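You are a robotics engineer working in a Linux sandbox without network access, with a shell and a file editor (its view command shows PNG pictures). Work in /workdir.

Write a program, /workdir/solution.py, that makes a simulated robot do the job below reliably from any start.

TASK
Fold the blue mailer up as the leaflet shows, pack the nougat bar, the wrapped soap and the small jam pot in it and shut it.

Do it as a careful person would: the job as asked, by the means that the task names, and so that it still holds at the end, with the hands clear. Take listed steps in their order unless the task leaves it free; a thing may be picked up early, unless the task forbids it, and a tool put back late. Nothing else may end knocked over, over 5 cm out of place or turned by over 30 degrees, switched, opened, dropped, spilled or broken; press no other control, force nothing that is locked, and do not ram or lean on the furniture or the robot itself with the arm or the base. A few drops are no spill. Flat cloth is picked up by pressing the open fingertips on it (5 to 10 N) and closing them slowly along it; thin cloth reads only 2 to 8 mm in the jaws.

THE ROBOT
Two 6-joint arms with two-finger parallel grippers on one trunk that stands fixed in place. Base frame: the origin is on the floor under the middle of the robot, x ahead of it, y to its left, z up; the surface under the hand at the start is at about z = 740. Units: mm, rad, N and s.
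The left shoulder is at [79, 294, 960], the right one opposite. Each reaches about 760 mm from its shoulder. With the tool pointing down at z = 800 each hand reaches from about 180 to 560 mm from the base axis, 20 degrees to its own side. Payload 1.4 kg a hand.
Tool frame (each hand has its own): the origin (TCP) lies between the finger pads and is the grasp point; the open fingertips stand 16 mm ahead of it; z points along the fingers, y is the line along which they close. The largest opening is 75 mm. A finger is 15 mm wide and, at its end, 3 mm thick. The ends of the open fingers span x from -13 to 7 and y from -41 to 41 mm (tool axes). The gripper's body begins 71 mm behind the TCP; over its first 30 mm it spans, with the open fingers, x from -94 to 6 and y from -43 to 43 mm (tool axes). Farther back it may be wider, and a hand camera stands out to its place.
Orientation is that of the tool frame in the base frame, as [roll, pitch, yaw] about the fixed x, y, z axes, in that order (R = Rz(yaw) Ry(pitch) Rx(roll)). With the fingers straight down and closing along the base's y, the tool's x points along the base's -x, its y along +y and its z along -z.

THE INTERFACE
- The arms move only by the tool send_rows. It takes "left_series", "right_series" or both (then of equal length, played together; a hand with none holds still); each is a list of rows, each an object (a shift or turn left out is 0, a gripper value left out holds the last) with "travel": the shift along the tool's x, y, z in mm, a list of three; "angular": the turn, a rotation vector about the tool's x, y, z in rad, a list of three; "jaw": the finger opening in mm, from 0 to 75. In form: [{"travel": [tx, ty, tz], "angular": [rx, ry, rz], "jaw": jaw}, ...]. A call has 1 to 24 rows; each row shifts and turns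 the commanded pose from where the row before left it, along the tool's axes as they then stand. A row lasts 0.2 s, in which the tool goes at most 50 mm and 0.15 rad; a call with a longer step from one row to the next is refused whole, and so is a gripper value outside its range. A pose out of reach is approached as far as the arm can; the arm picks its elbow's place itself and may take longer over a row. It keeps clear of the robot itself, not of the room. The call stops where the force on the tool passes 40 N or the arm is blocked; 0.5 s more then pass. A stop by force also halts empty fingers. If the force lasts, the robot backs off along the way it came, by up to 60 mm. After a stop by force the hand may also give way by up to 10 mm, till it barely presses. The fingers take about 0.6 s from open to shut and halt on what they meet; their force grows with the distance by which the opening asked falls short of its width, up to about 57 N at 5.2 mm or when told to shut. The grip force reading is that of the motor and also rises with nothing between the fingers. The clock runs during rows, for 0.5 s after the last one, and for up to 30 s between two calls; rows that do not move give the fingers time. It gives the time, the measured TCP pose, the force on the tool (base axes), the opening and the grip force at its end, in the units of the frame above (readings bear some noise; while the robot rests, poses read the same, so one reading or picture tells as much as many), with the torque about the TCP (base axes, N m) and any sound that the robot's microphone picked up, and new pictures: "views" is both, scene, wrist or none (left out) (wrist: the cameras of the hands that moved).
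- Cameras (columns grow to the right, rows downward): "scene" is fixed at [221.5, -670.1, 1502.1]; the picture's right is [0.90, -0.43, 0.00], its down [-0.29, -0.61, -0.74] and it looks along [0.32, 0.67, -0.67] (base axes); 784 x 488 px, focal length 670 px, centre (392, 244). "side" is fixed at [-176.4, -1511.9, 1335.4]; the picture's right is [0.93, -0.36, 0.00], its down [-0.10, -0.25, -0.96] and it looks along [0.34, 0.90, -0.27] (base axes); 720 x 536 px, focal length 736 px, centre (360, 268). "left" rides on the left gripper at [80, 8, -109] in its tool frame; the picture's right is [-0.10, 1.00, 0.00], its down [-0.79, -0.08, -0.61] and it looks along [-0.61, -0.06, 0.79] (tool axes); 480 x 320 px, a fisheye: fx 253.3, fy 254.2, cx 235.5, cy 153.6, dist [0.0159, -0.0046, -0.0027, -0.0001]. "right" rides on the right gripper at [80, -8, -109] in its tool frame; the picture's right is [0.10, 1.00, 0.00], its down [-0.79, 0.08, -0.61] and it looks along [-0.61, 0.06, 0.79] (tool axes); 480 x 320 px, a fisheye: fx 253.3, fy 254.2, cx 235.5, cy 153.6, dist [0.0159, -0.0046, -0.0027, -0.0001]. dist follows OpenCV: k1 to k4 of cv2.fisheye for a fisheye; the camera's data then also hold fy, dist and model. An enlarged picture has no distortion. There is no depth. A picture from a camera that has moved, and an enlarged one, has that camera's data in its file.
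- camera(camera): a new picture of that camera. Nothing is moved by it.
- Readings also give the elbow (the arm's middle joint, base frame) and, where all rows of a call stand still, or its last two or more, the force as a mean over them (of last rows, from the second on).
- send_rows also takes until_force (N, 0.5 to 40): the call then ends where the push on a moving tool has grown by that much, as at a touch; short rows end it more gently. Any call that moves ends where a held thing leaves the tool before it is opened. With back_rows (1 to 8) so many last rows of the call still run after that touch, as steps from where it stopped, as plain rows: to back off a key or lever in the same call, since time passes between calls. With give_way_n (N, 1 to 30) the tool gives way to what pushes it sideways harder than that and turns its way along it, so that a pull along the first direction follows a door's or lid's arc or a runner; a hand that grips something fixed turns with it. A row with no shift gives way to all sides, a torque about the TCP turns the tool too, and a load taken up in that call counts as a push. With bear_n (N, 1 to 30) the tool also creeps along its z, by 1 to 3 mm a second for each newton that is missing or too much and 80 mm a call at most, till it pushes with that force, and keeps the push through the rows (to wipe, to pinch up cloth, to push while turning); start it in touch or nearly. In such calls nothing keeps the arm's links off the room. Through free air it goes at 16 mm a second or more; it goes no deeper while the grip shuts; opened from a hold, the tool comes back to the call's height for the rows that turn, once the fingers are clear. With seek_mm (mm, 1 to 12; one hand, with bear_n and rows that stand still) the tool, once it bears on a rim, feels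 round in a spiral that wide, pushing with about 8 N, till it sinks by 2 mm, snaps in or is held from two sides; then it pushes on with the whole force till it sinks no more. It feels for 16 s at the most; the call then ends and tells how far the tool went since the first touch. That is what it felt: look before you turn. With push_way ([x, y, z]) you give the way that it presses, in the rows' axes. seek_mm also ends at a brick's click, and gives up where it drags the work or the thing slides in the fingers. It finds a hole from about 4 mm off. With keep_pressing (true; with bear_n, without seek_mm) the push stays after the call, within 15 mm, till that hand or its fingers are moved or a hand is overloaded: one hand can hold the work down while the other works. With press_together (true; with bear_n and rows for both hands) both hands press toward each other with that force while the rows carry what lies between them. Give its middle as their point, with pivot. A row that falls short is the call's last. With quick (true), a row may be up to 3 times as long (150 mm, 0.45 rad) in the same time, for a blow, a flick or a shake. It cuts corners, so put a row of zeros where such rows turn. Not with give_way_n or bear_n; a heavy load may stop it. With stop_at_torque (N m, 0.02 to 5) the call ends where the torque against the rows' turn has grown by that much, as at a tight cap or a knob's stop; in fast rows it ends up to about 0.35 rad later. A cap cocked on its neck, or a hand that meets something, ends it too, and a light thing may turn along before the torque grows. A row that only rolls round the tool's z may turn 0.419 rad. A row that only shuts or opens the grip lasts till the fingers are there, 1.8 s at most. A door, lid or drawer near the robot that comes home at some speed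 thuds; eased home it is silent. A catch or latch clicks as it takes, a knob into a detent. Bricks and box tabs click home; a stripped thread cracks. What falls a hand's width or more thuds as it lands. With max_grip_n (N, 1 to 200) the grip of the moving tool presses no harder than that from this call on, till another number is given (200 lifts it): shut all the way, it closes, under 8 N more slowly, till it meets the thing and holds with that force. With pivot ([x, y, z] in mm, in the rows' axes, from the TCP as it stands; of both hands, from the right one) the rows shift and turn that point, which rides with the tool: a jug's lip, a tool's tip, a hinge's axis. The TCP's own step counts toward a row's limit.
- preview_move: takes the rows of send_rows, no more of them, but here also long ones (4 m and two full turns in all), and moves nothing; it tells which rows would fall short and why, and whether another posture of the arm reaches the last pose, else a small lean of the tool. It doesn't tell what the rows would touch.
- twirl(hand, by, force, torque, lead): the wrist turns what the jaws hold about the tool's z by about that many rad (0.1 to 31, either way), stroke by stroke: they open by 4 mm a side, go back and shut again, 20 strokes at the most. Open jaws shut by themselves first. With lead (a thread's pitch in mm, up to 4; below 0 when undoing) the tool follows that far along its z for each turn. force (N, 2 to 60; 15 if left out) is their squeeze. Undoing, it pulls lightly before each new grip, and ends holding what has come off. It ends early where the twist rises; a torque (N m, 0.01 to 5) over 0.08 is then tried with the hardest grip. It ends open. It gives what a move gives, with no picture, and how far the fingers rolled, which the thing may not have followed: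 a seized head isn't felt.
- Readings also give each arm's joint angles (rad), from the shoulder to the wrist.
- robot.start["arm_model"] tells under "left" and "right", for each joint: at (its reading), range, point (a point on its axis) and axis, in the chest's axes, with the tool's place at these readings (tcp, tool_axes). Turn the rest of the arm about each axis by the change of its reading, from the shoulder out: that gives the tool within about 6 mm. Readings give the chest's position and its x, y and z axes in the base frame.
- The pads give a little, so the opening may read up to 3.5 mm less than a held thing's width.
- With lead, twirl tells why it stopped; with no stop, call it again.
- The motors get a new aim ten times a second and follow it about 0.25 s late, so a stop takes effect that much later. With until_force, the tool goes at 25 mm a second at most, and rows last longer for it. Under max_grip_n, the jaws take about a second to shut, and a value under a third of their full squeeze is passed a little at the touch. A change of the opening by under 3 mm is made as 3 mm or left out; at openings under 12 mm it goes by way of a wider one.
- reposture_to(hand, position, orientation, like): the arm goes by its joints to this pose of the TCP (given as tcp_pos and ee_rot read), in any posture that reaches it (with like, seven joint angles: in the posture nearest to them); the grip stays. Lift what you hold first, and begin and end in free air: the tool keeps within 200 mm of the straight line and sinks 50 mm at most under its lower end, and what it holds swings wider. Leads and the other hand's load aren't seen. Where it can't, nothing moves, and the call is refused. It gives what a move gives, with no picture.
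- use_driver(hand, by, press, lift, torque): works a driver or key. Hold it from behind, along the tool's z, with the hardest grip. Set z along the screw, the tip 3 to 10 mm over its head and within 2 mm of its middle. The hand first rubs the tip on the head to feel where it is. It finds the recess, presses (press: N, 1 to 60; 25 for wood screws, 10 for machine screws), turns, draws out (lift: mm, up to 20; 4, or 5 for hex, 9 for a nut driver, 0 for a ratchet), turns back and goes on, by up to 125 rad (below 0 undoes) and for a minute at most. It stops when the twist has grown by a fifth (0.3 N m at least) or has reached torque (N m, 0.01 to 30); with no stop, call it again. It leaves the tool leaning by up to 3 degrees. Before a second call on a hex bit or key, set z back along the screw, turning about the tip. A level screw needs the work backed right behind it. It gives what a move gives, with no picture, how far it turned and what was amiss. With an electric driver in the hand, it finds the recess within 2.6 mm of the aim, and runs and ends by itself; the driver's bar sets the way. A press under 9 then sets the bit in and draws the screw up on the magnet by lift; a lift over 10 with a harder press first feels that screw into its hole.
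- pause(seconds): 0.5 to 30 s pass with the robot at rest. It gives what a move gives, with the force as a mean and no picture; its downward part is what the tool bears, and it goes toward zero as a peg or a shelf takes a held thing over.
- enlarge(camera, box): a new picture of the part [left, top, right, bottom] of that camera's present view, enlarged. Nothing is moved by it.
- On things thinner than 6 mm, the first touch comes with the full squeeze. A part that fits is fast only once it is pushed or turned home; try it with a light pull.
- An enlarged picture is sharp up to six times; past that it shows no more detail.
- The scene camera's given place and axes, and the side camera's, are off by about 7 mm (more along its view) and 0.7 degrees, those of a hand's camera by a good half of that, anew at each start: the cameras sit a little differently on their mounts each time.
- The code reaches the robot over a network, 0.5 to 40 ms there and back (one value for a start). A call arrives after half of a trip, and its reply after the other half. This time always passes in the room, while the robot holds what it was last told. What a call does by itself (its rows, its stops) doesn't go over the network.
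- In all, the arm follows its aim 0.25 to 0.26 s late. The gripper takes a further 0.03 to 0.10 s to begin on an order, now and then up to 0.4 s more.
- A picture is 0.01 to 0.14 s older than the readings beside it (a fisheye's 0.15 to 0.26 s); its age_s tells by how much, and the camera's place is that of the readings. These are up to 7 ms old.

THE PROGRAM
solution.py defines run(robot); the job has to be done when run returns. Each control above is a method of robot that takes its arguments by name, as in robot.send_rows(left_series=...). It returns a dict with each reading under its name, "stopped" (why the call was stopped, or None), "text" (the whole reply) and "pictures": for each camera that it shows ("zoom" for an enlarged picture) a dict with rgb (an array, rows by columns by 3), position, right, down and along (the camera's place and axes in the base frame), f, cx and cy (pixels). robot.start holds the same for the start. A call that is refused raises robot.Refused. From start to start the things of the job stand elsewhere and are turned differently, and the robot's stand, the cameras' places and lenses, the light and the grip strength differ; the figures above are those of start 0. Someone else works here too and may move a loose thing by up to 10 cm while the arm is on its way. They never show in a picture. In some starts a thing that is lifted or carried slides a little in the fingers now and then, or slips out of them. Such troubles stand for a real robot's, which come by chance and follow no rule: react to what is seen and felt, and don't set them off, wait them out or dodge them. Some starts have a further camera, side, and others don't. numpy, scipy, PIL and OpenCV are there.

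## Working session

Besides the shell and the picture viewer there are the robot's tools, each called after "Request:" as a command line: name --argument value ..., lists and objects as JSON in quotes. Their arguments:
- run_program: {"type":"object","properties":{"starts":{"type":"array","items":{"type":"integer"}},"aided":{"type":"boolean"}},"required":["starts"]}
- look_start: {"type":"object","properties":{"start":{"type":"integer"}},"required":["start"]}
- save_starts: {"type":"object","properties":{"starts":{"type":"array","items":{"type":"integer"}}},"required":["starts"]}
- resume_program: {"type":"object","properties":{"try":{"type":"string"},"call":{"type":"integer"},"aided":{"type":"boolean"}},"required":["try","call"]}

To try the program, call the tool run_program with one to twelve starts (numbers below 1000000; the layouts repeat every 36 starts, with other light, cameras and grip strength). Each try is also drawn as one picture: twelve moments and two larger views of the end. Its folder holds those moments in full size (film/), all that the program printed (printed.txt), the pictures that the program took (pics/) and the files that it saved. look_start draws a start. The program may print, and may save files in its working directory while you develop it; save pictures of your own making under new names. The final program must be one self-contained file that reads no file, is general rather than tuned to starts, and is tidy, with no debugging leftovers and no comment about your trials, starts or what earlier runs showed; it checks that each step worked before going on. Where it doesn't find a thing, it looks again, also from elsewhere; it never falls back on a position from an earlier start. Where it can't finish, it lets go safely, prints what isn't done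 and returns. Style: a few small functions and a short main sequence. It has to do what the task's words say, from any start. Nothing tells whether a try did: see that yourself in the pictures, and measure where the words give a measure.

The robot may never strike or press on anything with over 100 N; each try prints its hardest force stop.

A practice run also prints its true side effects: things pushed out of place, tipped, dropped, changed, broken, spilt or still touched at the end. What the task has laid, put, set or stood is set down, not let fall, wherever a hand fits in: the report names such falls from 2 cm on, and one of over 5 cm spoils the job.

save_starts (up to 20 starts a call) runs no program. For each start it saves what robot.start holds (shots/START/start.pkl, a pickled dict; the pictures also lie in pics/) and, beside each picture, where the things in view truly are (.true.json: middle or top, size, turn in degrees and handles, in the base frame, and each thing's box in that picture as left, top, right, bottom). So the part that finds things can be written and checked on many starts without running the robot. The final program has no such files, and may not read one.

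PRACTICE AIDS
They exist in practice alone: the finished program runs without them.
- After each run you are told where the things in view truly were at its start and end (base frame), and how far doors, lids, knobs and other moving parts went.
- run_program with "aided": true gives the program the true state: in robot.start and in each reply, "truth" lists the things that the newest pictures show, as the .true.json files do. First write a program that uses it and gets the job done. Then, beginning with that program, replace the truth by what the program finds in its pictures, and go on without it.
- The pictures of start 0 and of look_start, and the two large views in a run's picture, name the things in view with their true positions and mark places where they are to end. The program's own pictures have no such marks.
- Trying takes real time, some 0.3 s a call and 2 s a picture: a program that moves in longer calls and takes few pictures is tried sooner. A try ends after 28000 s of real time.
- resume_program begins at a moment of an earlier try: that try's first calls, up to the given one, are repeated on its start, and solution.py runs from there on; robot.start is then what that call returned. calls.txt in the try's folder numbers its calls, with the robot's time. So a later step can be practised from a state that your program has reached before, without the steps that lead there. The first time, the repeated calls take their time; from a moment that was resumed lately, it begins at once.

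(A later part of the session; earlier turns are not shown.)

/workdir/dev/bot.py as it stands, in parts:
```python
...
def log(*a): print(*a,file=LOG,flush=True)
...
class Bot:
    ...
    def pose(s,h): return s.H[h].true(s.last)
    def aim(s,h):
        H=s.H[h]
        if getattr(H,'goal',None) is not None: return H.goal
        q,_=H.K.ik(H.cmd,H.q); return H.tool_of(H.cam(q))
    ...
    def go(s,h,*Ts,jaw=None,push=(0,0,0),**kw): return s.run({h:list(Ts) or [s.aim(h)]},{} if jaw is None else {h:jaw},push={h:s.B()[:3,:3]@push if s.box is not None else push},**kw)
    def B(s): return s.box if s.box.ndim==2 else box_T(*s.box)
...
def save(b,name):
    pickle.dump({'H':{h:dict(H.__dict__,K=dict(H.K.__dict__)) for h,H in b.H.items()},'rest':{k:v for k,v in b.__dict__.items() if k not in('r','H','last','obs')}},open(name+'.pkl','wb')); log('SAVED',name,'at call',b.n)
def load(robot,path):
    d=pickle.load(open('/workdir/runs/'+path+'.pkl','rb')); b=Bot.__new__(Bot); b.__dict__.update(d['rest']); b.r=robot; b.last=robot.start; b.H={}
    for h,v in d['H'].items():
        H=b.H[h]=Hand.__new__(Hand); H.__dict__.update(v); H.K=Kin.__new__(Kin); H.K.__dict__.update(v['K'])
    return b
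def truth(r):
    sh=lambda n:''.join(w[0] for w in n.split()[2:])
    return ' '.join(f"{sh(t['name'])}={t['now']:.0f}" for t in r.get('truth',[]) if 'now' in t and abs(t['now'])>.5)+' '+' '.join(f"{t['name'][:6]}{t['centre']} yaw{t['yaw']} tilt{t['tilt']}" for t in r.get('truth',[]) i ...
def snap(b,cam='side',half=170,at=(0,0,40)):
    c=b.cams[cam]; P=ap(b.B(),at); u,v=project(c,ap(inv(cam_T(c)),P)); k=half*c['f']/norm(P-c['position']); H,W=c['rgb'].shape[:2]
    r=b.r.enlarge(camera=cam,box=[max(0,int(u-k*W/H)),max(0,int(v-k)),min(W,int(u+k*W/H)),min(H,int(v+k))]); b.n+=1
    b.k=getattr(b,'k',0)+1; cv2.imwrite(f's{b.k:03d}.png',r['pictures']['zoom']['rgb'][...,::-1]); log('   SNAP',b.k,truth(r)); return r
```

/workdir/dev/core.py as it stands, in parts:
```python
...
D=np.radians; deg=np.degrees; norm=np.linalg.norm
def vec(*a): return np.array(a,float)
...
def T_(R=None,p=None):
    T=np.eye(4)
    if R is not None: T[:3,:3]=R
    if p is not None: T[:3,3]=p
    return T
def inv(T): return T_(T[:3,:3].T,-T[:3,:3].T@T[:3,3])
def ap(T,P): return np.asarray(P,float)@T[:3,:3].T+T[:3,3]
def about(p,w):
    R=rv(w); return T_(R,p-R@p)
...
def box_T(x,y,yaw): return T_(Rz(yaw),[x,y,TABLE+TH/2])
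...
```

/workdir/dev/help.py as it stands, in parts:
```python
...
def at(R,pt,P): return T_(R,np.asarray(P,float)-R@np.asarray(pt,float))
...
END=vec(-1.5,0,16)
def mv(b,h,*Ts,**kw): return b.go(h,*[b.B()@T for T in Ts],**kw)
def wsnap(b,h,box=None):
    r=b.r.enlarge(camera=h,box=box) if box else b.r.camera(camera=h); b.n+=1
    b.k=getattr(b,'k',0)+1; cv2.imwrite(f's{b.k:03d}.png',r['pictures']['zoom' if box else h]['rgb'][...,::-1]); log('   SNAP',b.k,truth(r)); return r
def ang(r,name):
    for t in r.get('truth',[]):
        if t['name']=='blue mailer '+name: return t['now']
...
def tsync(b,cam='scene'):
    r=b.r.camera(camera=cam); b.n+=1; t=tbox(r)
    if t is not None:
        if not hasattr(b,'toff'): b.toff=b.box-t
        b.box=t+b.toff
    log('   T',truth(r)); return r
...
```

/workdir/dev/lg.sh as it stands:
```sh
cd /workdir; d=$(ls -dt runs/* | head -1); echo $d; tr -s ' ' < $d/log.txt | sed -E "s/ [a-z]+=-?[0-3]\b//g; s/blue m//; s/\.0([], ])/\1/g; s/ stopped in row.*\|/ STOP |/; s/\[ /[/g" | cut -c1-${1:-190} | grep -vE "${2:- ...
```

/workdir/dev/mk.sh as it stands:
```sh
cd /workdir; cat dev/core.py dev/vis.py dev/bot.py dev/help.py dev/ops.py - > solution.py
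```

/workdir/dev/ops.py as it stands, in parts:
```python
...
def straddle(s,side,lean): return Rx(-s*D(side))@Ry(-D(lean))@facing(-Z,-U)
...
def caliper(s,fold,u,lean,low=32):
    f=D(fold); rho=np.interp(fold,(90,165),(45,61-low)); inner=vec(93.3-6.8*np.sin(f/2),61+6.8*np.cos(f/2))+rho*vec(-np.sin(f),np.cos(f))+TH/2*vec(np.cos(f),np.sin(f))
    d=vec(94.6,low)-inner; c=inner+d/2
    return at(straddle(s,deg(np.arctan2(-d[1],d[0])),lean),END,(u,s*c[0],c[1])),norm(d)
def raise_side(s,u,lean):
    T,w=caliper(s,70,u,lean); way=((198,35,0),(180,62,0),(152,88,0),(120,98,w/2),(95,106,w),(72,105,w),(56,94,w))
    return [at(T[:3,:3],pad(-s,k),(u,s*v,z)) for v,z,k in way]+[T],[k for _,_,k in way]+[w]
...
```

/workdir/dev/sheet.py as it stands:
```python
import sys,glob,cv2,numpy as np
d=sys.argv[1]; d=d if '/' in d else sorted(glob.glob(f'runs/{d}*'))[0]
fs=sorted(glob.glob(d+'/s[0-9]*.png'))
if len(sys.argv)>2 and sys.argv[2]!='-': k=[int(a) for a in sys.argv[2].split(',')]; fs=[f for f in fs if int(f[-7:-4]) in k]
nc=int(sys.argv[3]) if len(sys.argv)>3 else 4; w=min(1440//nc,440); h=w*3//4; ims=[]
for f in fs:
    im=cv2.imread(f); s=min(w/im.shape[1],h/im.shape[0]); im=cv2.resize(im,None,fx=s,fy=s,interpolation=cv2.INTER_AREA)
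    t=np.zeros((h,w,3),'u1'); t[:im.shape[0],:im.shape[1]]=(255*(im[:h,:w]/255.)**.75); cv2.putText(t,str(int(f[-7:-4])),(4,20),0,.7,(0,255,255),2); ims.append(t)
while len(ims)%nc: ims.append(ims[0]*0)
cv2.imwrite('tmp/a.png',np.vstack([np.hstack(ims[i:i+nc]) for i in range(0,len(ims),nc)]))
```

Request:
resume_program --try "034_start1" --call 142 --aided true

```text
start 1: the program ran to its end; ended at 237 s after 27 calls; force stops 0; side effects: gift mailer right front ear is still touched; gift mailer right back ear is still touched; gift mailer left side is still touched; gift mailer left inner is still touched; picture: runs/038_start1/film.png
truly, at the start (base frame, mm): blue mailer middle [357.0, -116.0, 741.0], turned -90.0 degrees; nougat bar middle [606.0, 113.0, 748.0], turned 103.0 degrees; blue mailer inside top [361.0, -116.0, 743.0], turned -90.0 degrees; wrapped soap middle [484.0, 109.0, 750.0], turned -23.0 degrees; small jam pot middle [332.0, 160.0, 755.0], turned -97.0 degrees; blue mailer front wall middle [270.0, -116.0, 741.0], turned to 0.0 degrees (shut 90.0, open 0.0); blue mailer right front ear middle [271.0, -231.0, 741.0], turned to -0.0 degrees (shut 90.0, open 0.0); blue mailer right outer wall middle [356.0, -240.0, 741.0], turned to -0.0 degrees (shut 90.0, open 0.0); blue mailer left front ear middle [272.0, -1.0, 741.0], turned to -0.0 degrees (shut 90.0, open 0.0); blue mailer back wall middle [444.0, -117.0, 741.0], turned to -0.0 degrees (shut 90.0, open 0.0); blue mailer left outer wall middle [358.0, 8.0, 741.0], turned to -0.0 degrees (shut 90.0, open 0.0); blue mailer right wall top middle [356.0, -274.0, 741.0], turned to 0.0 degrees (shut 90.0, open 0.0); blue mailer right back ear middle [442.0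, -232.0, 741.0], turned to 0.0 degrees (shut 90.0, open 0.0); blue mailer left wall top middle [358.0, 42.0, 741.0], turned to 0.0 degrees (shut 90.0, open 0.0); blue mailer right inner wall middle [356.0, -307.0, 741.0], turned to 0.0 degrees (shut 90.0, open 0.0); blue mailer left back ear middle [443.0, -2.0, 741.0], turned to 0.0 degrees (shut 90.0, open 0.0)
truly, at the end (base frame, mm): blue mailer middle [383.0, -180.0, 741.0], turned -115.0 degrees; nougat bar middle [606.0, 113.0, 748.0], turned 103.0 degrees; blue mailer inside top [387.0, -182.0, 743.0], turned -115.0 degrees; wrapped soap middle [482.0, 110.0, 750.0], turned -23.0 degrees; small jam pot middle [332.0, 160.0, 755.0], turned -97.0 degrees; blue mailer left wall top middle [421.0, -98.0, 805.0], turned to 41.9 degrees (shut 90.0, open 0.0); blue mailer left inner wall middle [419.0, -104.0, 778.0], turned to 130.0 degrees (shut 90.0, open 0.0); blue mailer left outer wall middle [423.0, -96.0, 772.0], turned to 90.6 degrees (shut 90.0, open 0.0); blue mailer right front ear middle [317.0, -248.0, 771.0], turned to 90.4 degrees (shut 90.0, open 0.0); blue mailer right back ear middle [373.0, -274.0, 770.0], turned to 90.4 degrees (shut 90.0, open 0.0); blue mailer left back ear middle [449.0, -112.0, 770.0], turned to 90.3 degrees (shut 90.0, open 0.0); blue mailer left front ear middle [393.0, -85.0, 771.0], turned to 90.2 degrees (shut 90.0, open 0.0); blue mailer right outer wall middle [331.0, -292.0, 742.0], turned to 0.8 degrees (shut 90.0, open 0.0); blue mailer right wall top middle [317.0, -323.0, 742.0], turned to 1.3 degrees (shut 90.0, open 0.0); blue mailer left lid wing middle [479.0, -109.0, 858.0], turned to -2.5 degrees (shut 90.0, open 0.0); blue mailer front wall middle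 [332.0, -156.0, 772.0], turned to 90.0 degrees (shut 90.0, open 0.0)
truly, parts that move: blue mailer front wall turns from 90 (shut) to 0 (open) degrees: 0 at the start, 0 to 90.3 on the way, 90 at the end; blue mailer right front ear turns from 90 (shut) to 0 (open) degrees: -0 at the start, -0 to 90.9 on the way, 90.4 at the end; blue mailer right outer wall turns from 90 (shut) to 0 (open) degrees: -0 at the start, -0 to 2.5 on the way, 0.8 at the end; blue mailer left front ear turns from 90 (shut) to 0 (open) degrees: -0 at the start, -0 to 92 on the way, 90.2 at the end; blue mailer back wall turns from 90 (shut) to 0 (open) degrees: -0 at the start, -0 to 92.4 on the way, 91.9 at the end; blue mailer left outer wall turns from 90 (shut) to 0 (open) degrees: -0 at the start, -0 to 90.6 on the way, 90.6 at the end; blue mailer right wall top turns from 90 (shut) to 0 (open) degrees: 0 at the start, 0 to 1.7 on the way, 1.3 at the end; blue mailer right back ear turns from 90 (shut) to 0 (open) degrees: 0 at the start, 0 to 90.9 on the way, 90.4 at the end
```

```bash
cd /workdir; sh dev/lg.sh 230 'SNAP'
```

```text
runs/038_start1
 T lfe=85 lbe=92 rfe=84 fw=90 bw=92 rbe=83 [397, -278, 742] yaw-100 tilt0
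144 r 217.1 to [-24.2 -89.9 64.3] err [0.4 -0.2 -1.3] F [0.3 -1.6 2.5] w 44.4 | lfe=85 lbe=92 rfe=84 rbe=83 fw=90 bw=92 [397, -278, 742] yaw-100 tilt0
145 r 218.5 to [5.8 -89.9 14.3] err [-0.3 0.7 -2.1] F [-3.7 -1.2 3.2] w 44.4 | rfe=84 rbe=83 lfe=85 lbe=92 fw=90 [397, -278, 742] yaw-100 tilt0
146 r 219.6 to [5.8 -89.9 11.3] err [-0.2 -1. 0.1] F [-5.6 0.5 12.8] w 2.2 | rfe=91 rbe=91 lfe=85 lbe=92 fw=90 [397, -278, 741] yaw-100 tilt0
147 l 223 to [28. 350. 55.7] err [5.4 -2.8 2.7] F [-1. 0.7 2.6] w 0 | rfe=91 rbe=91 fw=90 bw=92 lbe=92 [398, -278, 742] yaw-100 tilt0
 T rfe=91 rbe=91 fw=90 bw=92 lbe=92 [398, -278, 742] yaw-100 tilt0
SAVED pinch at call 148
149 r 225 to [-51.7 5.1 36.8] err [-0.7 -1.3 -1.9] F [4.4 0.1 -4.8] w 2.2 | rfe=91 rbe=91 fw=90 bw=92 [378, -181, 785] yaw-114 tilt14
150 l 225.9 to [-5.3 189.4 55.7] err [5.3 -0.1 -0.7] F [0.7 1. 0.8] w 0 | rfe=91 rbe=91 fw=90 bw=92 [378, -181, 786] yaw-114 tilt14
152 l 227.1 to [-5.3 179.4 62.7] err [5.6 1.8 -2.2] F [2.8 0.2 -2.9] w 0 | 
152 r 227.1 to [5.5 -91.3 11.7] err [0.8 1.7 0.4] F [-3.2 -4.3 8.9] w 2.2 | liw=11 rfe=91 rbe=91 lwt=13 low=24 fw=90 bw=92 [383, -177, 744] yaw-114 tilt2
153 r 228.1 to [5.5 -91.3 11.7] err [0.1 1.6 -0.4] F [-2.7 -3.4 15.6] w 2.2 | liw=11 rfe=91 rbe=91 lwt=12 low=24 fw=90 bw=92 [383, -177, 744] yaw-114 tilt1
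154 l 229.6 to [-5.3 118. 81.2] err [6.3 2.2 1.4] F [-1.2 2.1 2. ] w 69.4 | rfe=91 rbe=91 liw=7 lwt=8 low=83 llw=-4 lfe=89 lbe=90 fw=90 [383, -177, 743] yaw-114 tilt1
156 l 231.2 to [-5.3 70.5 58.3] err [9.2 2.2 5. ] F [-1.4 2.3 3.2] w 69.4 | lwt=16 liw=52 rfe=90 rbe=90 low=90 lfe=90 lbe=90 llw=-6 fw=90 [383, -177, 743] yaw-115 tilt1
SAVED roll at call 157
158 l 233.2 to [-5.3 73.7 39.6] err [12.4 -2.2 8.1] F [-6.6 3.1 4.9] w 44.4 | lwt=14 liw=97 rfe=90 low=90 rbe=90 lfe=91 lbe=91 bw=92 [384, -180, 741] yaw-115 tilt0
161 l 234.2 to [-5.3 82. 34.3] err [12.5 -2. 7.5] F [-7.4 3.4 4.4] w 25.2 | lwt=15 liw=127 rfe=90 low=90 rbe=90 lbe=92 lfe=92 fw=90 [383, -180, 741] yaw-115 tilt0
164 l 235.9 to [-5.3 89.9 32.5] err [12.9 -4.3 7.7] F [-2.5 1.7 2.9] w 13 | lwt=32 liw=132 low=90 rfe=90 rbe=90 lbe=90 lfe=90 fw=90 [383, -180, 741] yaw-115 tilt0
167 l 237.2 to [-5.3 89.9 31. ] err [12.9 -2.3 8.3] F [-4. 2.3 5.2] w 10.1 | lwt=42 liw=130 low=91 rfe=90 rbe=90 lbe=90 lfe=90 fw=90 [383, -180, 741] yaw-115 tilt0
SAVED click at call 169
```

View /workdir/tmp/a.png

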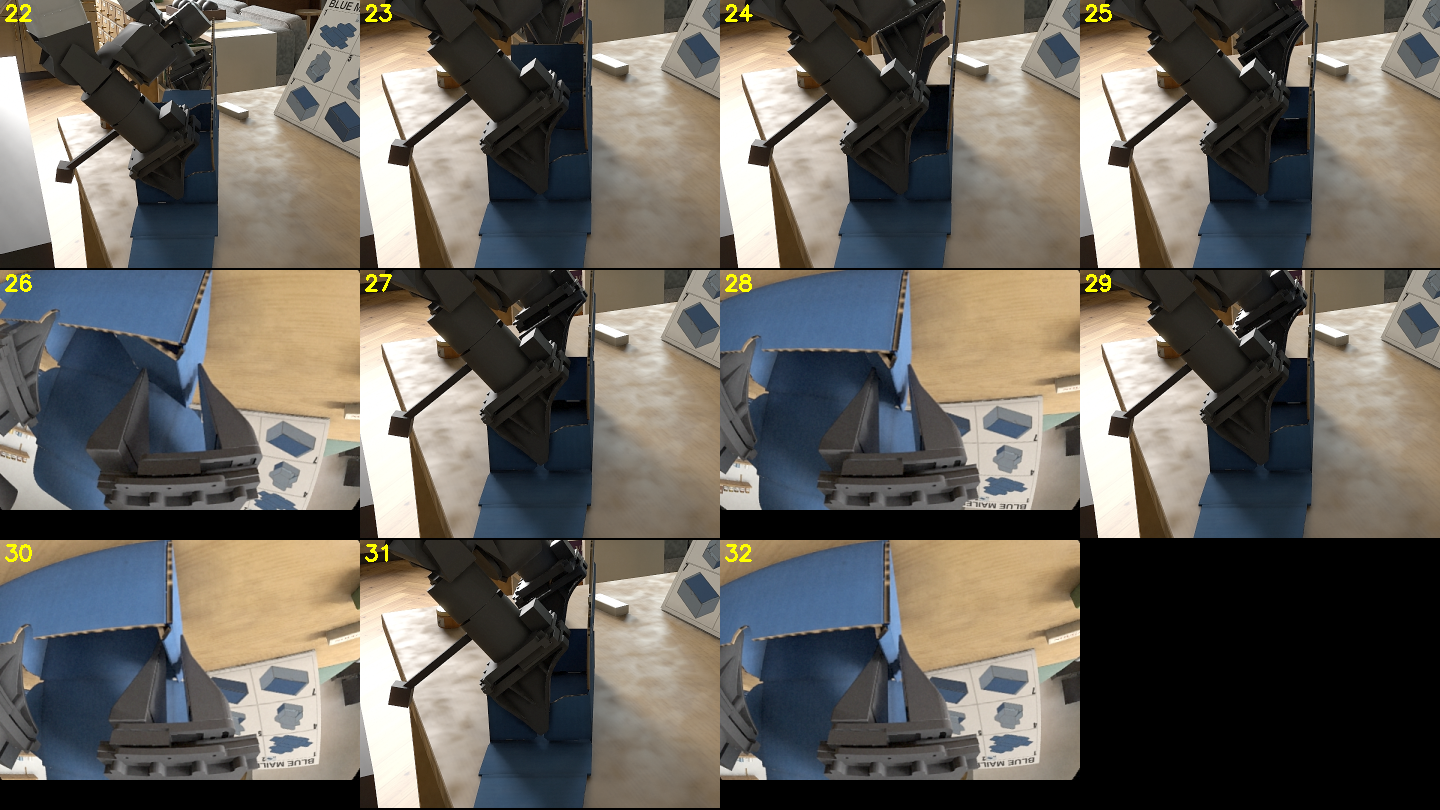

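```bash
cd /workdir
sh dev/mk.sh <<'E'
def run(robot):
    b=load(robot,'038_start1/click'); h='left'; up=lambda z,u=0,v=0:T_(None,[u,v,z]); T=inv(b.B())@b.aim(h)
    mv(b,h,up(1)@T,up(2)@T,up(3)@T,jaw=16)
    mv(b,h,up(6)@T,up(9)@T,up(12)@T,up(12.5)@T,jaw=0,max_grip_n=12); wsnap(b,h)
    mv(b,h,up(6)@T,up(0)@T,up(-6)@T,push=-26*Z,step=3); wsnap(b,h)
    mv(b,h,up(-7)@T,up(-8)@T,up(-9)@T,push=-26*Z,jaw=0,max_grip_n=200); wsnap(b,h)
    mv(b,h,up(-4)@T,up(0)@T,jaw=30); wsnap(b,h)
E
```

```text
(no output)
```

Request:
resume_program --try "038_start1" --call 169 --aided true

```text
start 1: the program ran to its end; ended at 245 s after 9 calls; force stops 0; side effects: gift mailer right front ear is still touched; gift mailer right back ear is still touched; gift mailer left inner is still touched; picture: runs/039_start1/film.png
truly, at the start (base frame, mm): blue mailer middle [357.0, -116.0, 741.0], turned -90.0 degrees; nougat bar middle [606.0, 113.0, 748.0], turned 103.0 degrees; blue mailer inside top [361.0, -116.0, 743.0], turned -90.0 degrees; wrapped soap middle [484.0, 109.0, 750.0], turned -23.0 degrees; small jam pot middle [332.0, 160.0, 755.0], turned -97.0 degrees; blue mailer front wall middle [270.0, -116.0, 741.0], turned to 0.0 degrees (shut 90.0, open 0.0); blue mailer right front ear middle [271.0, -231.0, 741.0], turned to -0.0 degrees (shut 90.0, open 0.0); blue mailer right outer wall middle [356.0, -240.0, 741.0], turned to -0.0 degrees (shut 90.0, open 0.0); blue mailer left front ear middle [272.0, -1.0, 741.0], turned to -0.0 degrees (shut 90.0, open 0.0); blue mailer back wall middle [444.0, -117.0, 741.0], turned to -0.0 degrees (shut 90.0, open 0.0); blue mailer left outer wall middle [358.0, 8.0, 741.0], turned to -0.0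 degrees (shut 90.0, open 0.0); blue mailer right wall top middle [356.0, -274.0, 741.0], turned to 0.0 degrees (shut 90.0, open 0.0); blue mailer right back ear middle [442.0, -232.0, 741.0], turned to 0.0 degrees (shut 90.0, open 0.0); blue mailer left wall top middle [358.0, 42.0, 741.0], turned to 0.0 degrees (shut 90.0, open 0.0); blue mailer right inner wall middle [356.0, -307.0, 741.0], turned to 0.0 degrees (shut 90.0, open 0.0); blue mailer left back ear middle [443.0, -2.0, 741.0], turned to 0.0 degrees (shut 90.0, open 0.0)
truly, at the end (base frame, mm): blue mailer middle [382.0, -177.0, 742.0], turned -113.0 degrees; nougat bar middle [606.0, 113.0, 748.0], turned 103.0 degrees; blue mailer inside top [386.0, -179.0, 743.0], turned -113.0 degrees; wrapped soap middle [482.0, 110.0, 750.0], turned -23.0 degrees; small jam pot middle [332.0, 160.0, 755.0], turned -97.0 degrees; blue mailer left inner wall middle [413.0, -105.0, 781.0], turned to 116.7 degrees (shut 90.0, open 0.0); blue mailer left outer wall middle [419.0, -91.0, 773.0], turned to 89.1 degrees (shut 90.0, open 0.0); blue mailer left wall top middle [418.0, -93.0, 806.0], turned to 41.6 degrees (shut 90.0, open 0.0); blue mailer right front ear middle [318.0, -247.0, 771.0], turned to 90.7 degrees (shut 90.0, open 0.0); blue mailer left front ear middle [389.0, -82.0, 772.0], turned to 89.5 degrees (shut 90.0, open 0.0); blue mailer right back ear middle [375.0, -272.0, 770.0], turned to 90.4 degrees (shut 90.0, open 0.0); blue mailer left back ear middle [446.0, -106.0, 771.0], turned to 89.5 degrees (shut 90.0, open 0.0); blue mailer right outer wall middle [333.0, -291.0, 742.0], turned to 0.8 degrees (shut 90.0, open 0.0); blue mailer right wall top middle [320.0, -322.0, 742.0], turned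 to 1.3 degrees (shut 90.0, open 0.0); blue mailer left lid wing middle [475.0, -104.0, 859.0], turned to -1.5 degrees (shut 90.0, open 0.0); blue mailer front wall middle [330.0, -155.0, 772.0], turned to 90.0 degrees (shut 90.0, open 0.0)
truly, parts that move: blue mailer front wall turns from 90 (shut) to 0 (open) degrees: 0 at the start, 0 to 90.3 on the way, 90 at the end; blue mailer right front ear turns from 90 (shut) to 0 (open) degrees: -0 at the start, -0 to 91.1 on the way, 90.7 at the end; blue mailer right outer wall turns from 90 (shut) to 0 (open) degrees: -0 at the start, -0 to 2.5 on the way, 0.8 at the end; blue mailer left front ear turns from 90 (shut) to 0 (open) degrees: -0 at the start, -0 to 92 on the way, 89.5 at the end; blue mailer back wall turns from 90 (shut) to 0 (open) degrees: -0 at the start, -0 to 92.4 on the way, 91.9 at the end; blue mailer left outer wall turns from 90 (shut) to 0 (open) degrees: -0 at the start, -0 to 90.6 on the way, 89.1 at the end; blue mailer right wall top turns from 90 (shut) to 0 (open) degrees: 0 at the start, 0 to 1.7 on the way, 1.3 at the end; blue mailer right back ear turns from 90 (shut) to 0 (open) degrees: 0 at the start, 0 to 90.9 on the way, 90.4 at the end
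```

```bash
cd /workdir; sh dev/lg.sh 230 'NONE' - 2
```

```text
runs/039_start1
170 l 238.4 to [-5.3 89.9 34. ] err [12.1 -3.3 5.1] F [1.4 -0.6 -0.3] w 16.1 | lwt=36 liw=127 low=90 rfe=90 rbe=90 lfe=90 lbe=90 fw=90 [383, -180, 741] yaw-115 tilt0
171 l 240.3 to [-5.3 89.9 43.5] err [8.6 -1.4 0.4] F [4.3 -3.4 -3.4] w 13.4 | lwt=37 liw=130 low=90 rfe=91 rbe=91 lfe=90 lbe=90 fw=90 [382, -178, 743] yaw-114 tilt1
 SNAP 33 lwt=37 liw=130 low=90 rfe=91 rbe=91 lfe=90 lbe=90 fw=90 [382, -178, 743] yaw-114 tilt1
173 l 242.2 to [-5.3 89.9 25. ] err [-9.6 1.8 -24.9] F [0.1 -0. 14.5] w 12.2 | low=90 liw=124 lfe=90 rfe=91 rbe=90 lbe=90 lwt=52 fw=90 [381, -177, 741] yaw-113 tilt0
 SNAP 34 low=90 liw=124 lfe=90 rfe=91 rbe=90 lbe=90 lwt=52 fw=90 [381, -177, 741] yaw-113 tilt0
175 l 243.4 to [-5.3 89.9 22. ] err [-10.9 3.3 -23.2] F [0.2 -0.8 20.4] w 8.4 | low=90 liw=123 lfe=90 rfe=91 rbe=90 lbe=90 lwt=57 fw=90 [381, -177, 741] yaw-113 tilt0
 SNAP 35 low=90 liw=123 lfe=90 rfe=91 rbe=90 lbe=90 lwt=57 fw=90 [381, -177, 741] yaw-113 tilt0
177 l 244.6 to [-5.3 89.9 31. ] err [5.2 -0.3 0.3] F [-5.6 1.5 -0.5] w 29.5 | liw=117 low=89 lwt=42 rfe=91 lfe=90 rbe=90 lbe=90 fw=90 [382, -177, 742] yaw-113 tilt0
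 SNAP 36 liw=117 low=89 lwt=42 rfe=91 lfe=90 rbe=90 lbe=90 fw=90 [382, -177, 742] yaw-113 tilt0
```

View /workdir/tmp/a.png

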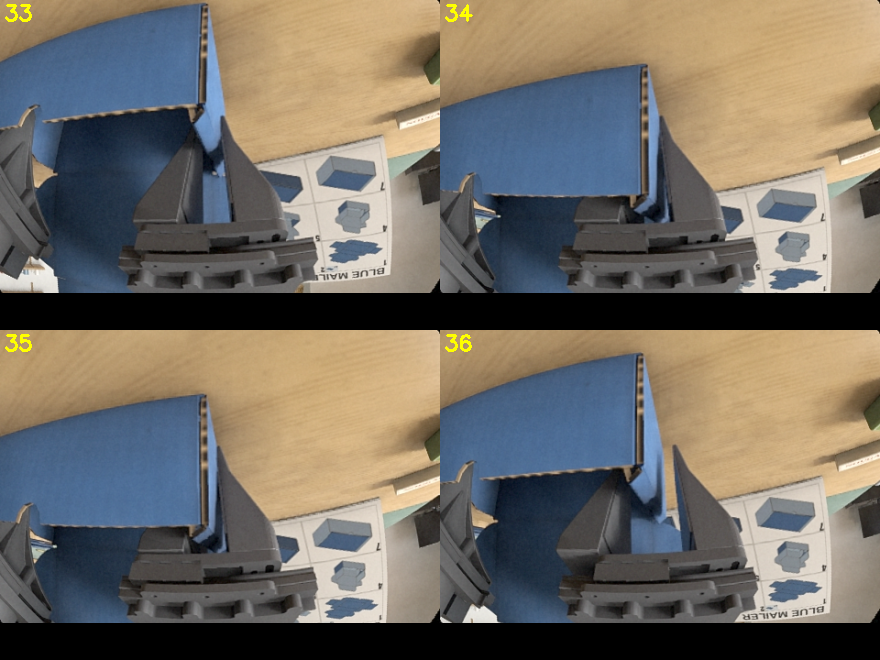

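```bash
cd /workdir; sh dev/mk.sh <<'E'
def run(robot):
    b=load(robot,'034_start1/ears'); tsync(b); up=lambda z,u=0,v=0:T_(None,[u,v,z])
    G=at(straddle(-1,0,38),END,(7,-89.9,11)); N=inv(b.B())@b.aim('left')
    mv(b,'right',up(90,-40)@G,up(53,-30)@G,jaw=44); mv(b,'right',up(3)@G,step=15)
    for f in(12,8,5,2,0):
        mv(b,'left',N,push=-f*Z); r=tsync(b)
        if ang(r,'back wall')<89.5: break
    mv(b,'right',up(2)@G,up(1)@G,G,jaw=0)
    s=1; h='left'; u=-8; lean=30; P,Wd=raise_side(s,u,lean); tip=lambda v,z:at(P[0][:3,:3],END,(u,s*v,z))
    W=box_T(385,-175,D(-25))
    b.go('left',b.B()@up(5)@N,b.B()@up(50)@N,b.B()@up(80,-20,80)@N,W@tip(260,130),W@tip(260,55)); tsync(b); save(b,'pinch')
    G=inv(b.B())@b.pose('right'); K=up(25)@about(vec(0,-93.3,0),D(14)*U)
    b.go('right',b.B()@K@G,W@K@G,step=25); b.box=W
    mv(b,h,tip(190,55))
    b.run({'left':[W@P[1]],'right':[W@G]},step=15); mv(b,'right',G,push=-5*Z)
    mv(b,h,*P[2:5],jaw=Wd[2:5],step=20); save(b,'up')
    mv(b,h,*P[5:],jaw=Wd[5:],step=15); snap(b); save(b,'roll')
    for fs in((90,105,120),(135,150),(165,180)):
        Ts,ws=zip(*[caliper(s,f,u,lean) for f in fs]); mv(b,h,*Ts,jaw=ws); wsnap(b,h)
    mv(b,h,T_(None,[0,0,-1.5])@Ts[-1],jaw=0); snap(b); wsnap(b,h); save(b,'click')
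E
```

```text
(no output)
```

Request:
resume_program --try "034_start1" --call 142 --aided true

```text
start 1: the program crashed; ended at 219 s after 5 calls; force stops 0; side effects: gift mailer left front ear is still touched; gift mailer left back ear is still touched; picture: runs/040_start1/film.png
truly, at the start (base frame, mm): blue mailer middle [357.0, -116.0, 741.0], turned -90.0 degrees; nougat bar middle [606.0, 113.0, 748.0], turned 103.0 degrees; blue mailer inside top [361.0, -116.0, 743.0], turned -90.0 degrees; wrapped soap middle [484.0, 109.0, 750.0], turned -23.0 degrees; small jam pot middle [332.0, 160.0, 755.0], turned -97.0 degrees; blue mailer front wall middle [270.0, -116.0, 741.0], turned to 0.0 degrees (shut 90.0, open 0.0); blue mailer right front ear middle [271.0, -231.0, 741.0], turned to -0.0 degrees (shut 90.0, open 0.0); blue mailer right outer wall middle [356.0, -240.0, 741.0], turned to -0.0 degrees (shut 90.0, open 0.0); blue mailer left front ear middle [272.0, -1.0, 741.0], turned to -0.0 degrees (shut 90.0, open 0.0); blue mailer back wall middle [444.0, -117.0, 741.0], turned to -0.0 degrees (shut 90.0, open 0.0); blue mailer left outer wall middle [358.0, 8.0, 741.0], turned to -0.0 degrees (shut 90.0, open 0.0); blue mailer right wall top middle [356.0, -274.0, 741.0], turned to 0.0 degrees (shut 90.0, open 0.0); blue mailer right back ear middle [442.0, -232.0, 741.0], turned to 0.0 degrees (shut 90.0, open 0.0); blue mailer left wall top middle [358.0, 42.0, 741.0], turned to 0.0 degrees (shut 90.0, open 0.0); blue mailer right inner wall middle [356.0, -307.0, 741.0], turned to 0.0 degrees (shut 90.0, open 0.0); blue mailer left back ear middle [443.0, -2.0, 741.0], turned to 0.0 degrees (shut 90.0, open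 0.0)
truly, at the end (base frame, mm): blue mailer middle [397.0, -278.0, 742.0], turned -100.0 degrees; nougat bar middle [606.0, 113.0, 748.0], turned 103.0 degrees; blue mailer inside top [401.0, -279.0, 743.0], turned -100.0 degrees; wrapped soap middle [482.0, 110.0, 750.0], turned -23.0 degrees; small jam pot middle [332.0, 160.0, 755.0], turned -97.0 degrees; blue mailer right front ear middle [349.0, -364.0, 771.0], turned to 83.9 degrees (shut 90.0, open 0.0); blue mailer right back ear middle [410.0, -375.0, 770.0], turned to 83.1 degrees (shut 90.0, open 0.0); blue mailer left front ear middle [383.0, -182.0, 771.0], turned to 84.9 degrees (shut 90.0, open 0.0); blue mailer left back ear middle [443.0, -196.0, 770.0], turned to 91.8 degrees (shut 90.0, open 0.0); blue mailer right outer wall middle [375.0, -400.0, 742.0], turned to 0.4 degrees (shut 90.0, open 0.0); blue mailer left outer wall middle [419.0, -156.0, 742.0], turned to 0.7 degrees (shut 90.0, open 0.0); blue mailer right wall top middle [369.0, -434.0, 742.0], turned to -0.0 degrees (shut 90.0, open 0.0); blue mailer left wall top middle [426.0, -123.0, 742.0], turned to 1.2 degrees (shut 90.0, open 0.0); blue mailer left lid wing middle [468.0, -185.0, 858.0], turned to 0.0 degrees (shut 90.0, open 0.0); blue mailer front wall middle [342.0, -268.0, 772.0], turned to 90.1 degrees (shut 90.0, open 0.0); blue mailer right inner wall middle [362.0, -466.0, 742.0], turned to -0.0 degrees (shut 90.0, open 0.0)
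truly, parts that move: blue mailer front wall turns from 90 (shut) to 0 (open) degrees: 0 at the start, 0 to 90.2 on the way, 90.1 at the end; blue mailer right front ear turns from 90 (shut) to 0 (open) degrees: -0 at the start, -0 to 84.5 on the way, 83.9 at the end; blue mailer right outer wall turns from 90 (shut) to 0 (open) degrees: -0 at the start, -0 to 0.4 on the way, 0.4 at the end; blue mailer left front ear turns from 90 (shut) to 0 (open) degrees: -0 at the start, -0 to 85 on the way, 84.9 at the end; blue mailer back wall turns from 90 (shut) to 0 (open) degrees: -0 at the start, -0 to 92.4 on the way, 92.4 at the end; blue mailer left outer wall turns from 90 (shut) to 0 (open) degrees: -0 at the start, -0 to 0.7 on the way, 0.7 at the end; blue mailer right wall top turns from 90 (shut) to 0 (open) degrees: 0 at the start, 0 to 0 on the way, -0 at the end; blue mailer right back ear turns from 90 (shut) to 0 (open) degrees: 0 at the start, 0 to 83.1 on the way, 83.1 at the end
Traceback (most recent call last):
  File "solution.py", line 360, in run
    if ang(r,'back wall')<89.5: break
       ^^^^^^^^^^^^^^^^^^^^^^^
TypeError: '<' not supported between instances of 'NoneType' and 'float'
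```

```bash
cd /workdir; sh dev/lg.sh 230 'SNAP' - 3
```

```text
runs/040_start1
 T lfe=85 lbe=92 rfe=84 fw=90 bw=92 rbe=83 [397, -278, 742] yaw-100 tilt0
144 r 217.1 to [-24.2 -89.9 64.3] err [0.5 -0.5 -2. ] F [-0.7 -0.6 1.8] w 44.4 | lfe=85 lbe=92 rfe=84 rbe=83 fw=90 bw=92 [397, -278, 742] yaw-100 tilt0
145 r 218.4 to [5.8 -89.9 14.3] err [-0.6 0.2 -2.1] F [-3. -0.8 2.6] w 44.4 | rfe=84 rbe=83 lfe=85 lbe=92 fw=90 [397, -278, 741] yaw-100 tilt0
146 l 219.3 to [-2.5 74. 48.8] err [2.7 -0.6 -4.3] F [3.4 -2.1 8.1] w 0 | rfe=84 rbe=83 lfe=85 lbe=92 fw=90 [397, -278, 742] yaw-100 tilt0
 T rfe=84 rbe=83 lfe=85 lbe=92 fw=90 [397, -278, 742] yaw-100 tilt0
Traceback (most recent call last):
  File "/workdir/dev/sheet.py", line 10, in <module>
    cv2.imwrite('tmp/a.png',np.vstack([np.hstack(ims[i:i+nc]) for i in range(0,len(ims),nc)]))
                            ~~~~~~~~~^^^^^^^^^^^^^^^^^^^^^^^^^^^^^^^^^^^^^^^^^^^^^^^^^^^^^^^^
    return _nx.concatenate(arrs, 0, dtype=dtype, casting=casting)
           ~~~~~~~~~~~~~~~^^^^^^^^^^^^^^^^^^^^^^^^^^^^^^^^^^^^^^^
ValueError: need at least one array to concatenate
```

```bash
cd /workdir; cat >> dev/help.py <<'E'
def tall(b,*cams):
    seen={}
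    for c in cams or('scene','side','left','right'):
        r=b.r.camera(camera=c); b.n+=1
        for t in r.get('truth',[]): seen[t['name']]=t
    r={'truth':list(seen.values())}; log('   T',truth(r)); return r
up=lambda z,u=0,v=0:T_(None,[u,v,z])
E
sed -i 's/^    cv2.imwrite(.tmp\/a.png/    if ims: cv2.imwrite('"'"'tmp\/a.png/' dev/sheet.py; cat dev/sheet.py
sh dev/mk.sh <<'E'
def run(robot):
    b=load(robot,'034_start1/ears'); tsync(b)
    G=at(straddle(-1,0,38),END,(7,-89.9,11)); N=inv(b.B())@b.aim('left'); zz=lambda:ap(inv(b.B())@b.pose('left'),END)
    z0=zz(); log('z0',z0)
    mv(b,'right',up(90,-40)@G,up(53,-30)@G,jaw=44); mv(b,'right',up(3)@G,step=15)
    for f,k in((10,0),(5,0),(3,0),(3,1.5),(3,3),(3,4.5),(3,6),(3,7.5)):
        mv(b,'left',up(k)@N,push=-f*Z); log('dz',zz()-z0); r=tall(b,'left')
        if zz()[2]-z0[2]>3.5: break
    mv(b,'right',up(2)@G,up(1)@G,G,jaw=0)
    s=1; h='left'; u=-8; lean=30; P,Wd=raise_side(s,u,lean); tip=lambda v,z:at(P[0][:3,:3],END,(u,s*v,z))
    W=box_T(385,-175,D(-25))
    b.go('left',b.B()@up(10)@N,b.B()@up(50)@N,b.B()@up(80,-20,80)@N,W@tip(260,130),W@tip(260,55)); tsync(b); tall(b,'side'); save(b,'pinch')
    G=inv(b.B())@b.pose('right'); K=up(25)@about(vec(0,-93.3,0),D(14)*U)
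    b.go('right',b.B()@K@G,W@K@G,step=25); b.box=W
    mv(b,h,tip(190,55))
    b.run({'left':[W@P[1]],'right':[W@G]},step=15); mv(b,'right',G,push=-5*Z)
    mv(b,h,*P[2:5],jaw=Wd[2:5],step=20); save(b,'up')
    mv(b,h,*P[5:],jaw=Wd[5:],step=15); snap(b); save(b,'roll')
    for fs in((90,105,120),(135,150),(165,180)):
        Ts,ws=zip(*[caliper(s,f,u,lean) for f in fs]); mv(b,h,*Ts,jaw=ws); wsnap(b,h)
    mv(b,h,T_(None,[0,0,-1.5])@Ts[-1],jaw=0); snap(b); wsnap(b,h); save(b,'click')
E
```

```text
import sys,glob,cv2,numpy as np
d=sys.argv[1]; d=d if '/' in d else sorted(glob.glob(f'runs/{d}*'))[0]
fs=sorted(glob.glob(d+'/s[0-9]*.png'))
if len(sys.argv)>2 and sys.argv[2]!='-': k=[int(a) for a in sys.argv[2].split(',')]; fs=[f for f in fs if int(f[-7:-4]) in k]
nc=int(sys.argv[3]) if len(sys.argv)>3 else 4; w=min(1440//nc,440); h=w*3//4; ims=[]
for f in fs:
    im=cv2.imread(f); s=min(w/im.shape[1],h/im.shape[0]); im=cv2.resize(im,None,fx=s,fy=s,interpolation=cv2.INTER_AREA)
    t=np.zeros((h,w,3),'u1'); t[:im.shape[0],:im.shape[1]]=(255*(im[:h,:w]/255.)**.75); cv2.putText(t,str(int(f[-7:-4])),(4,20),0,.7,(0,255,255),2); ims.append(t)
while len(ims)%nc: ims.append(ims[0]*0)
cv2.imwrite('tmp/a.png',np.vstack([np.hstack(ims[i:i+nc]) for i in range(0,len(ims),nc)]))
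```

Request:
resume_program --try "034_start1" --call 142 --aided true

```text
start 1: the program crashed; ended at 221 s after 7 calls; force stops 0; side effects: gift mailer right front ear is still touched; gift mailer right back ear is still touched; gift mailer left back ear is still touched; picture: runs/041_start1/film.png
truly, at the start (base frame, mm): blue mailer middle [357.0, -116.0, 741.0], turned -90.0 degrees; nougat bar middle [606.0, 113.0, 748.0], turned 103.0 degrees; blue mailer inside top [361.0, -116.0, 743.0], turned -90.0 degrees; wrapped soap middle [484.0, 109.0, 750.0], turned -23.0 degrees; small jam pot middle [332.0, 160.0, 755.0], turned -97.0 degrees; blue mailer front wall middle [270.0, -116.0, 741.0], turned to 0.0 degrees (shut 90.0, open 0.0); blue mailer right front ear middle [271.0, -231.0, 741.0], turned to -0.0 degrees (shut 90.0, open 0.0); blue mailer right outer wall middle [356.0, -240.0, 741.0], turned to -0.0 degrees (shut 90.0, open 0.0); blue mailer left front ear middle [272.0, -1.0, 741.0], turned to -0.0 degrees (shut 90.0, open 0.0); blue mailer back wall middle [444.0, -117.0, 741.0], turned to -0.0 degrees (shut 90.0, open 0.0); blue mailer left outer wall middle [358.0, 8.0, 741.0], turned to -0.0 degrees (shut 90.0, open 0.0); blue mailer right wall top middle [356.0, -274.0, 741.0], turned to 0.0 degrees (shut 90.0, open 0.0); blue mailer right back ear middle [442.0, -232.0, 741.0], turned to 0.0 degrees (shut 90.0, open 0.0); blue mailer left wall top middle [358.0, 42.0, 741.0], turned to 0.0 degrees (shut 90.0, open 0.0); blue mailer right inner wall middle [356.0, -307.0, 741.0], turned to 0.0 degrees (shut 90.0, open 0.0); blue mailer left back ear middle [443.0, -2.0, 741.0], turned to 0.0 degrees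 (shut 90.0, open 0.0)
truly, at the end (base frame, mm): blue mailer middle [397.0, -278.0, 741.0], turned -100.0 degrees; nougat bar middle [606.0, 113.0, 748.0], turned 103.0 degrees; blue mailer inside top [401.0, -279.0, 743.0], turned -100.0 degrees; wrapped soap middle [482.0, 110.0, 750.0], turned -23.0 degrees; small jam pot middle [332.0, 160.0, 755.0], turned -97.0 degrees; blue mailer right front ear middle [350.0, -361.0, 771.0], turned to 91.0 degrees (shut 90.0, open 0.0); blue mailer right back ear middle [411.0, -372.0, 770.0], turned to 90.9 degrees (shut 90.0, open 0.0); blue mailer left front ear middle [382.0, -182.0, 771.0], turned to 84.6 degrees (shut 90.0, open 0.0); blue mailer left back ear middle [443.0, -196.0, 770.0], turned to 91.7 degrees (shut 90.0, open 0.0); blue mailer right outer wall middle [375.0, -400.0, 742.0], turned to 0.3 degrees (shut 90.0, open 0.0); blue mailer left outer wall middle [419.0, -156.0, 742.0], turned to 0.6 degrees (shut 90.0, open 0.0); blue mailer right wall top middle [369.0, -434.0, 742.0], turned to -0.0 degrees (shut 90.0, open 0.0); blue mailer left wall top middle [426.0, -123.0, 742.0], turned to 1.2 degrees (shut 90.0, open 0.0); blue mailer left lid wing middle [468.0, -185.0, 858.0], turned to 0.0 degrees (shut 90.0, open 0.0); blue mailer front wall middle [341.0, -268.0, 772.0], turned to 89.4 degrees (shut 90.0, open 0.0); blue mailer right inner wall middle [362.0, -466.0, 742.0], turned to -0.0 degrees (shut 90.0, open 0.0)
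truly, parts that move: blue mailer front wall turns from 90 (shut) to 0 (open) degrees: 0 at the start, 0 to 90.2 on the way, 89.4 at the end; blue mailer right front ear turns from 90 (shut) to 0 (open) degrees: -0 at the start, -0 to 91 on the way, 91 at the end; blue mailer right outer wall turns from 90 (shut) to 0 (open) degrees: -0 at the start, -0 to 0.4 on the way, 0.3 at the end; blue mailer left front ear turns from 90 (shut) to 0 (open) degrees: -0 at the start, -0 to 85 on the way, 84.6 at the end; blue mailer back wall turns from 90 (shut) to 0 (open) degrees: -0 at the start, -0 to 92.4 on the way, 92.4 at the end; blue mailer left outer wall turns from 90 (shut) to 0 (open) degrees: -0 at the start, -0 to 0.6 on the way, 0.6 at the end; blue mailer right wall top turns from 90 (shut) to 0 (open) degrees: 0 at the start, 0 to 0 on the way, -0 at the end; blue mailer right back ear turns from 90 (shut) to 0 (open) degrees: 0 at the start, 0 to 90.9 on the way, 90.9 at the end
Traceback (most recent call last):
  File "solution.py", line 372, in run
    b.go('left',b.B()@up(10)@N,b.B()@up(50)@N,b.B()@up(80,-20,80)@N,W@tip(260,130),W@tip(260,55)); tsync(b); tall(b,'side'); save(b,'pinch')
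    ~~~~^^^^^^^^^^^^^^^^^^^^^^^^^^^^^^^^^^^^^^^^^^^^^^^^^^^^^^^^^^^^^^^^^^^^^^^^^^^^^^^^^^^^^^^^^
  File "solution.py", line 232, in go
    def go(s,h,*Ts,jaw=None,push=(0,0,0),**kw): return s.run({h:list(Ts) or [s.aim(h)]},{} if jaw is None else {h:jaw},push={h:s.B()[:3,:3]@push if s.box is not None else push},**kw)
                                                       ~~~~~^^^^^^^^^^^^^^^^^^^^^^^^^^^^^^^^^^^^^^^^^^^^^^^^^^^^^^^^^^^^^^^^^^^^^^^^^^^^^^^^^^^^^^^^^^^^^^^^^^^^^^^^^^^^^^^^^^^^^^^^^^
  File "solution.py", line 220, in run
    s.last=s.r.send_rows(**args,**(kw if i+24>=N else {k:v for k,v in kw.items() if k!='views'})); s.n+=1
           ~~~~~~~~~~~~~^^^^^^^^^^^^^^^^^^^^^^^^^^^^^^^^^^^^^^^^^^^^^^^^^^^^^^^^^^^^^^^^^^^^^^^^^
Refused: row 3 steps farther than a row can; nothing moved
```

```bash
cd /workdir; sh dev/lg.sh 230 'SNAP' - 3
```

```text
runs/041_start1
 T lfe=85 lbe=92 rfe=84 fw=90 bw=92 rbe=83 [397, -278, 742] yaw-100 tilt0
z0 [-0.3 74.9 38.9]
144 r 217.1 to [-24.2 -89.9 64.3] err [0.3 -0.3 -1.6] F [0.4 -1.9 2.4] w 44.4 | lfe=85 lbe=92 rfe=84 rbe=83 fw=90 bw=92 [397, -278, 742] yaw-100 tilt0
145 r 218.4 to [5.8 -89.9 14.3] err [-0.8 0.3 -2.3] F [-1.8 -0.4 2.9] w 44.4 | rfe=84 rbe=83 lfe=85 lbe=92 fw=90 [397, -278, 742] yaw-100 tilt0
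146 l 219.4 to [-2.5 74. 48.8] err [2.9 -0.9 -3.1] F [0.3 0.2 8. ] w 0 | rfe=84 rbe=83 lfe=85 lbe=92 fw=89 [397, -278, 741] yaw-100 tilt0
dz [2. -1.4 5.9]
 T rfe=84 rbe=83 lfe=85 lbe=92 fw=89 [397, -278, 741] yaw-100 tilt0
148 r 220.5 to [5.8 -89.9 11.3] err [-0.5 -0.5 -0.2] F [-2.3 0.6 9.6] w 2.2 | rfe=91 rbe=91 lfe=85 lbe=92 fw=89 [397, -278, 741] yaw-100 tilt0
Traceback (most recent call last):
  File "/workdir/dev/sheet.py", line 10, in <module>
    cv2.imwrite('tmp/a.png',np.vstack([np.hstack(ims[i:i+nc]) for i in range(0,len(ims),nc)]))
                            ~~~~~~~~~^^^^^^^^^^^^^^^^^^^^^^^^^^^^^^^^^^^^^^^^^^^^^^^^^^^^^^^^
    return _nx.concatenate(arrs, 0, dtype=dtype, casting=casting)
           ~~~~~~~~~~~~~~~^^^^^^^^^^^^^^^^^^^^^^^^^^^^^^^^^^^^^^^
ValueError: need at least one array to concatenate
```

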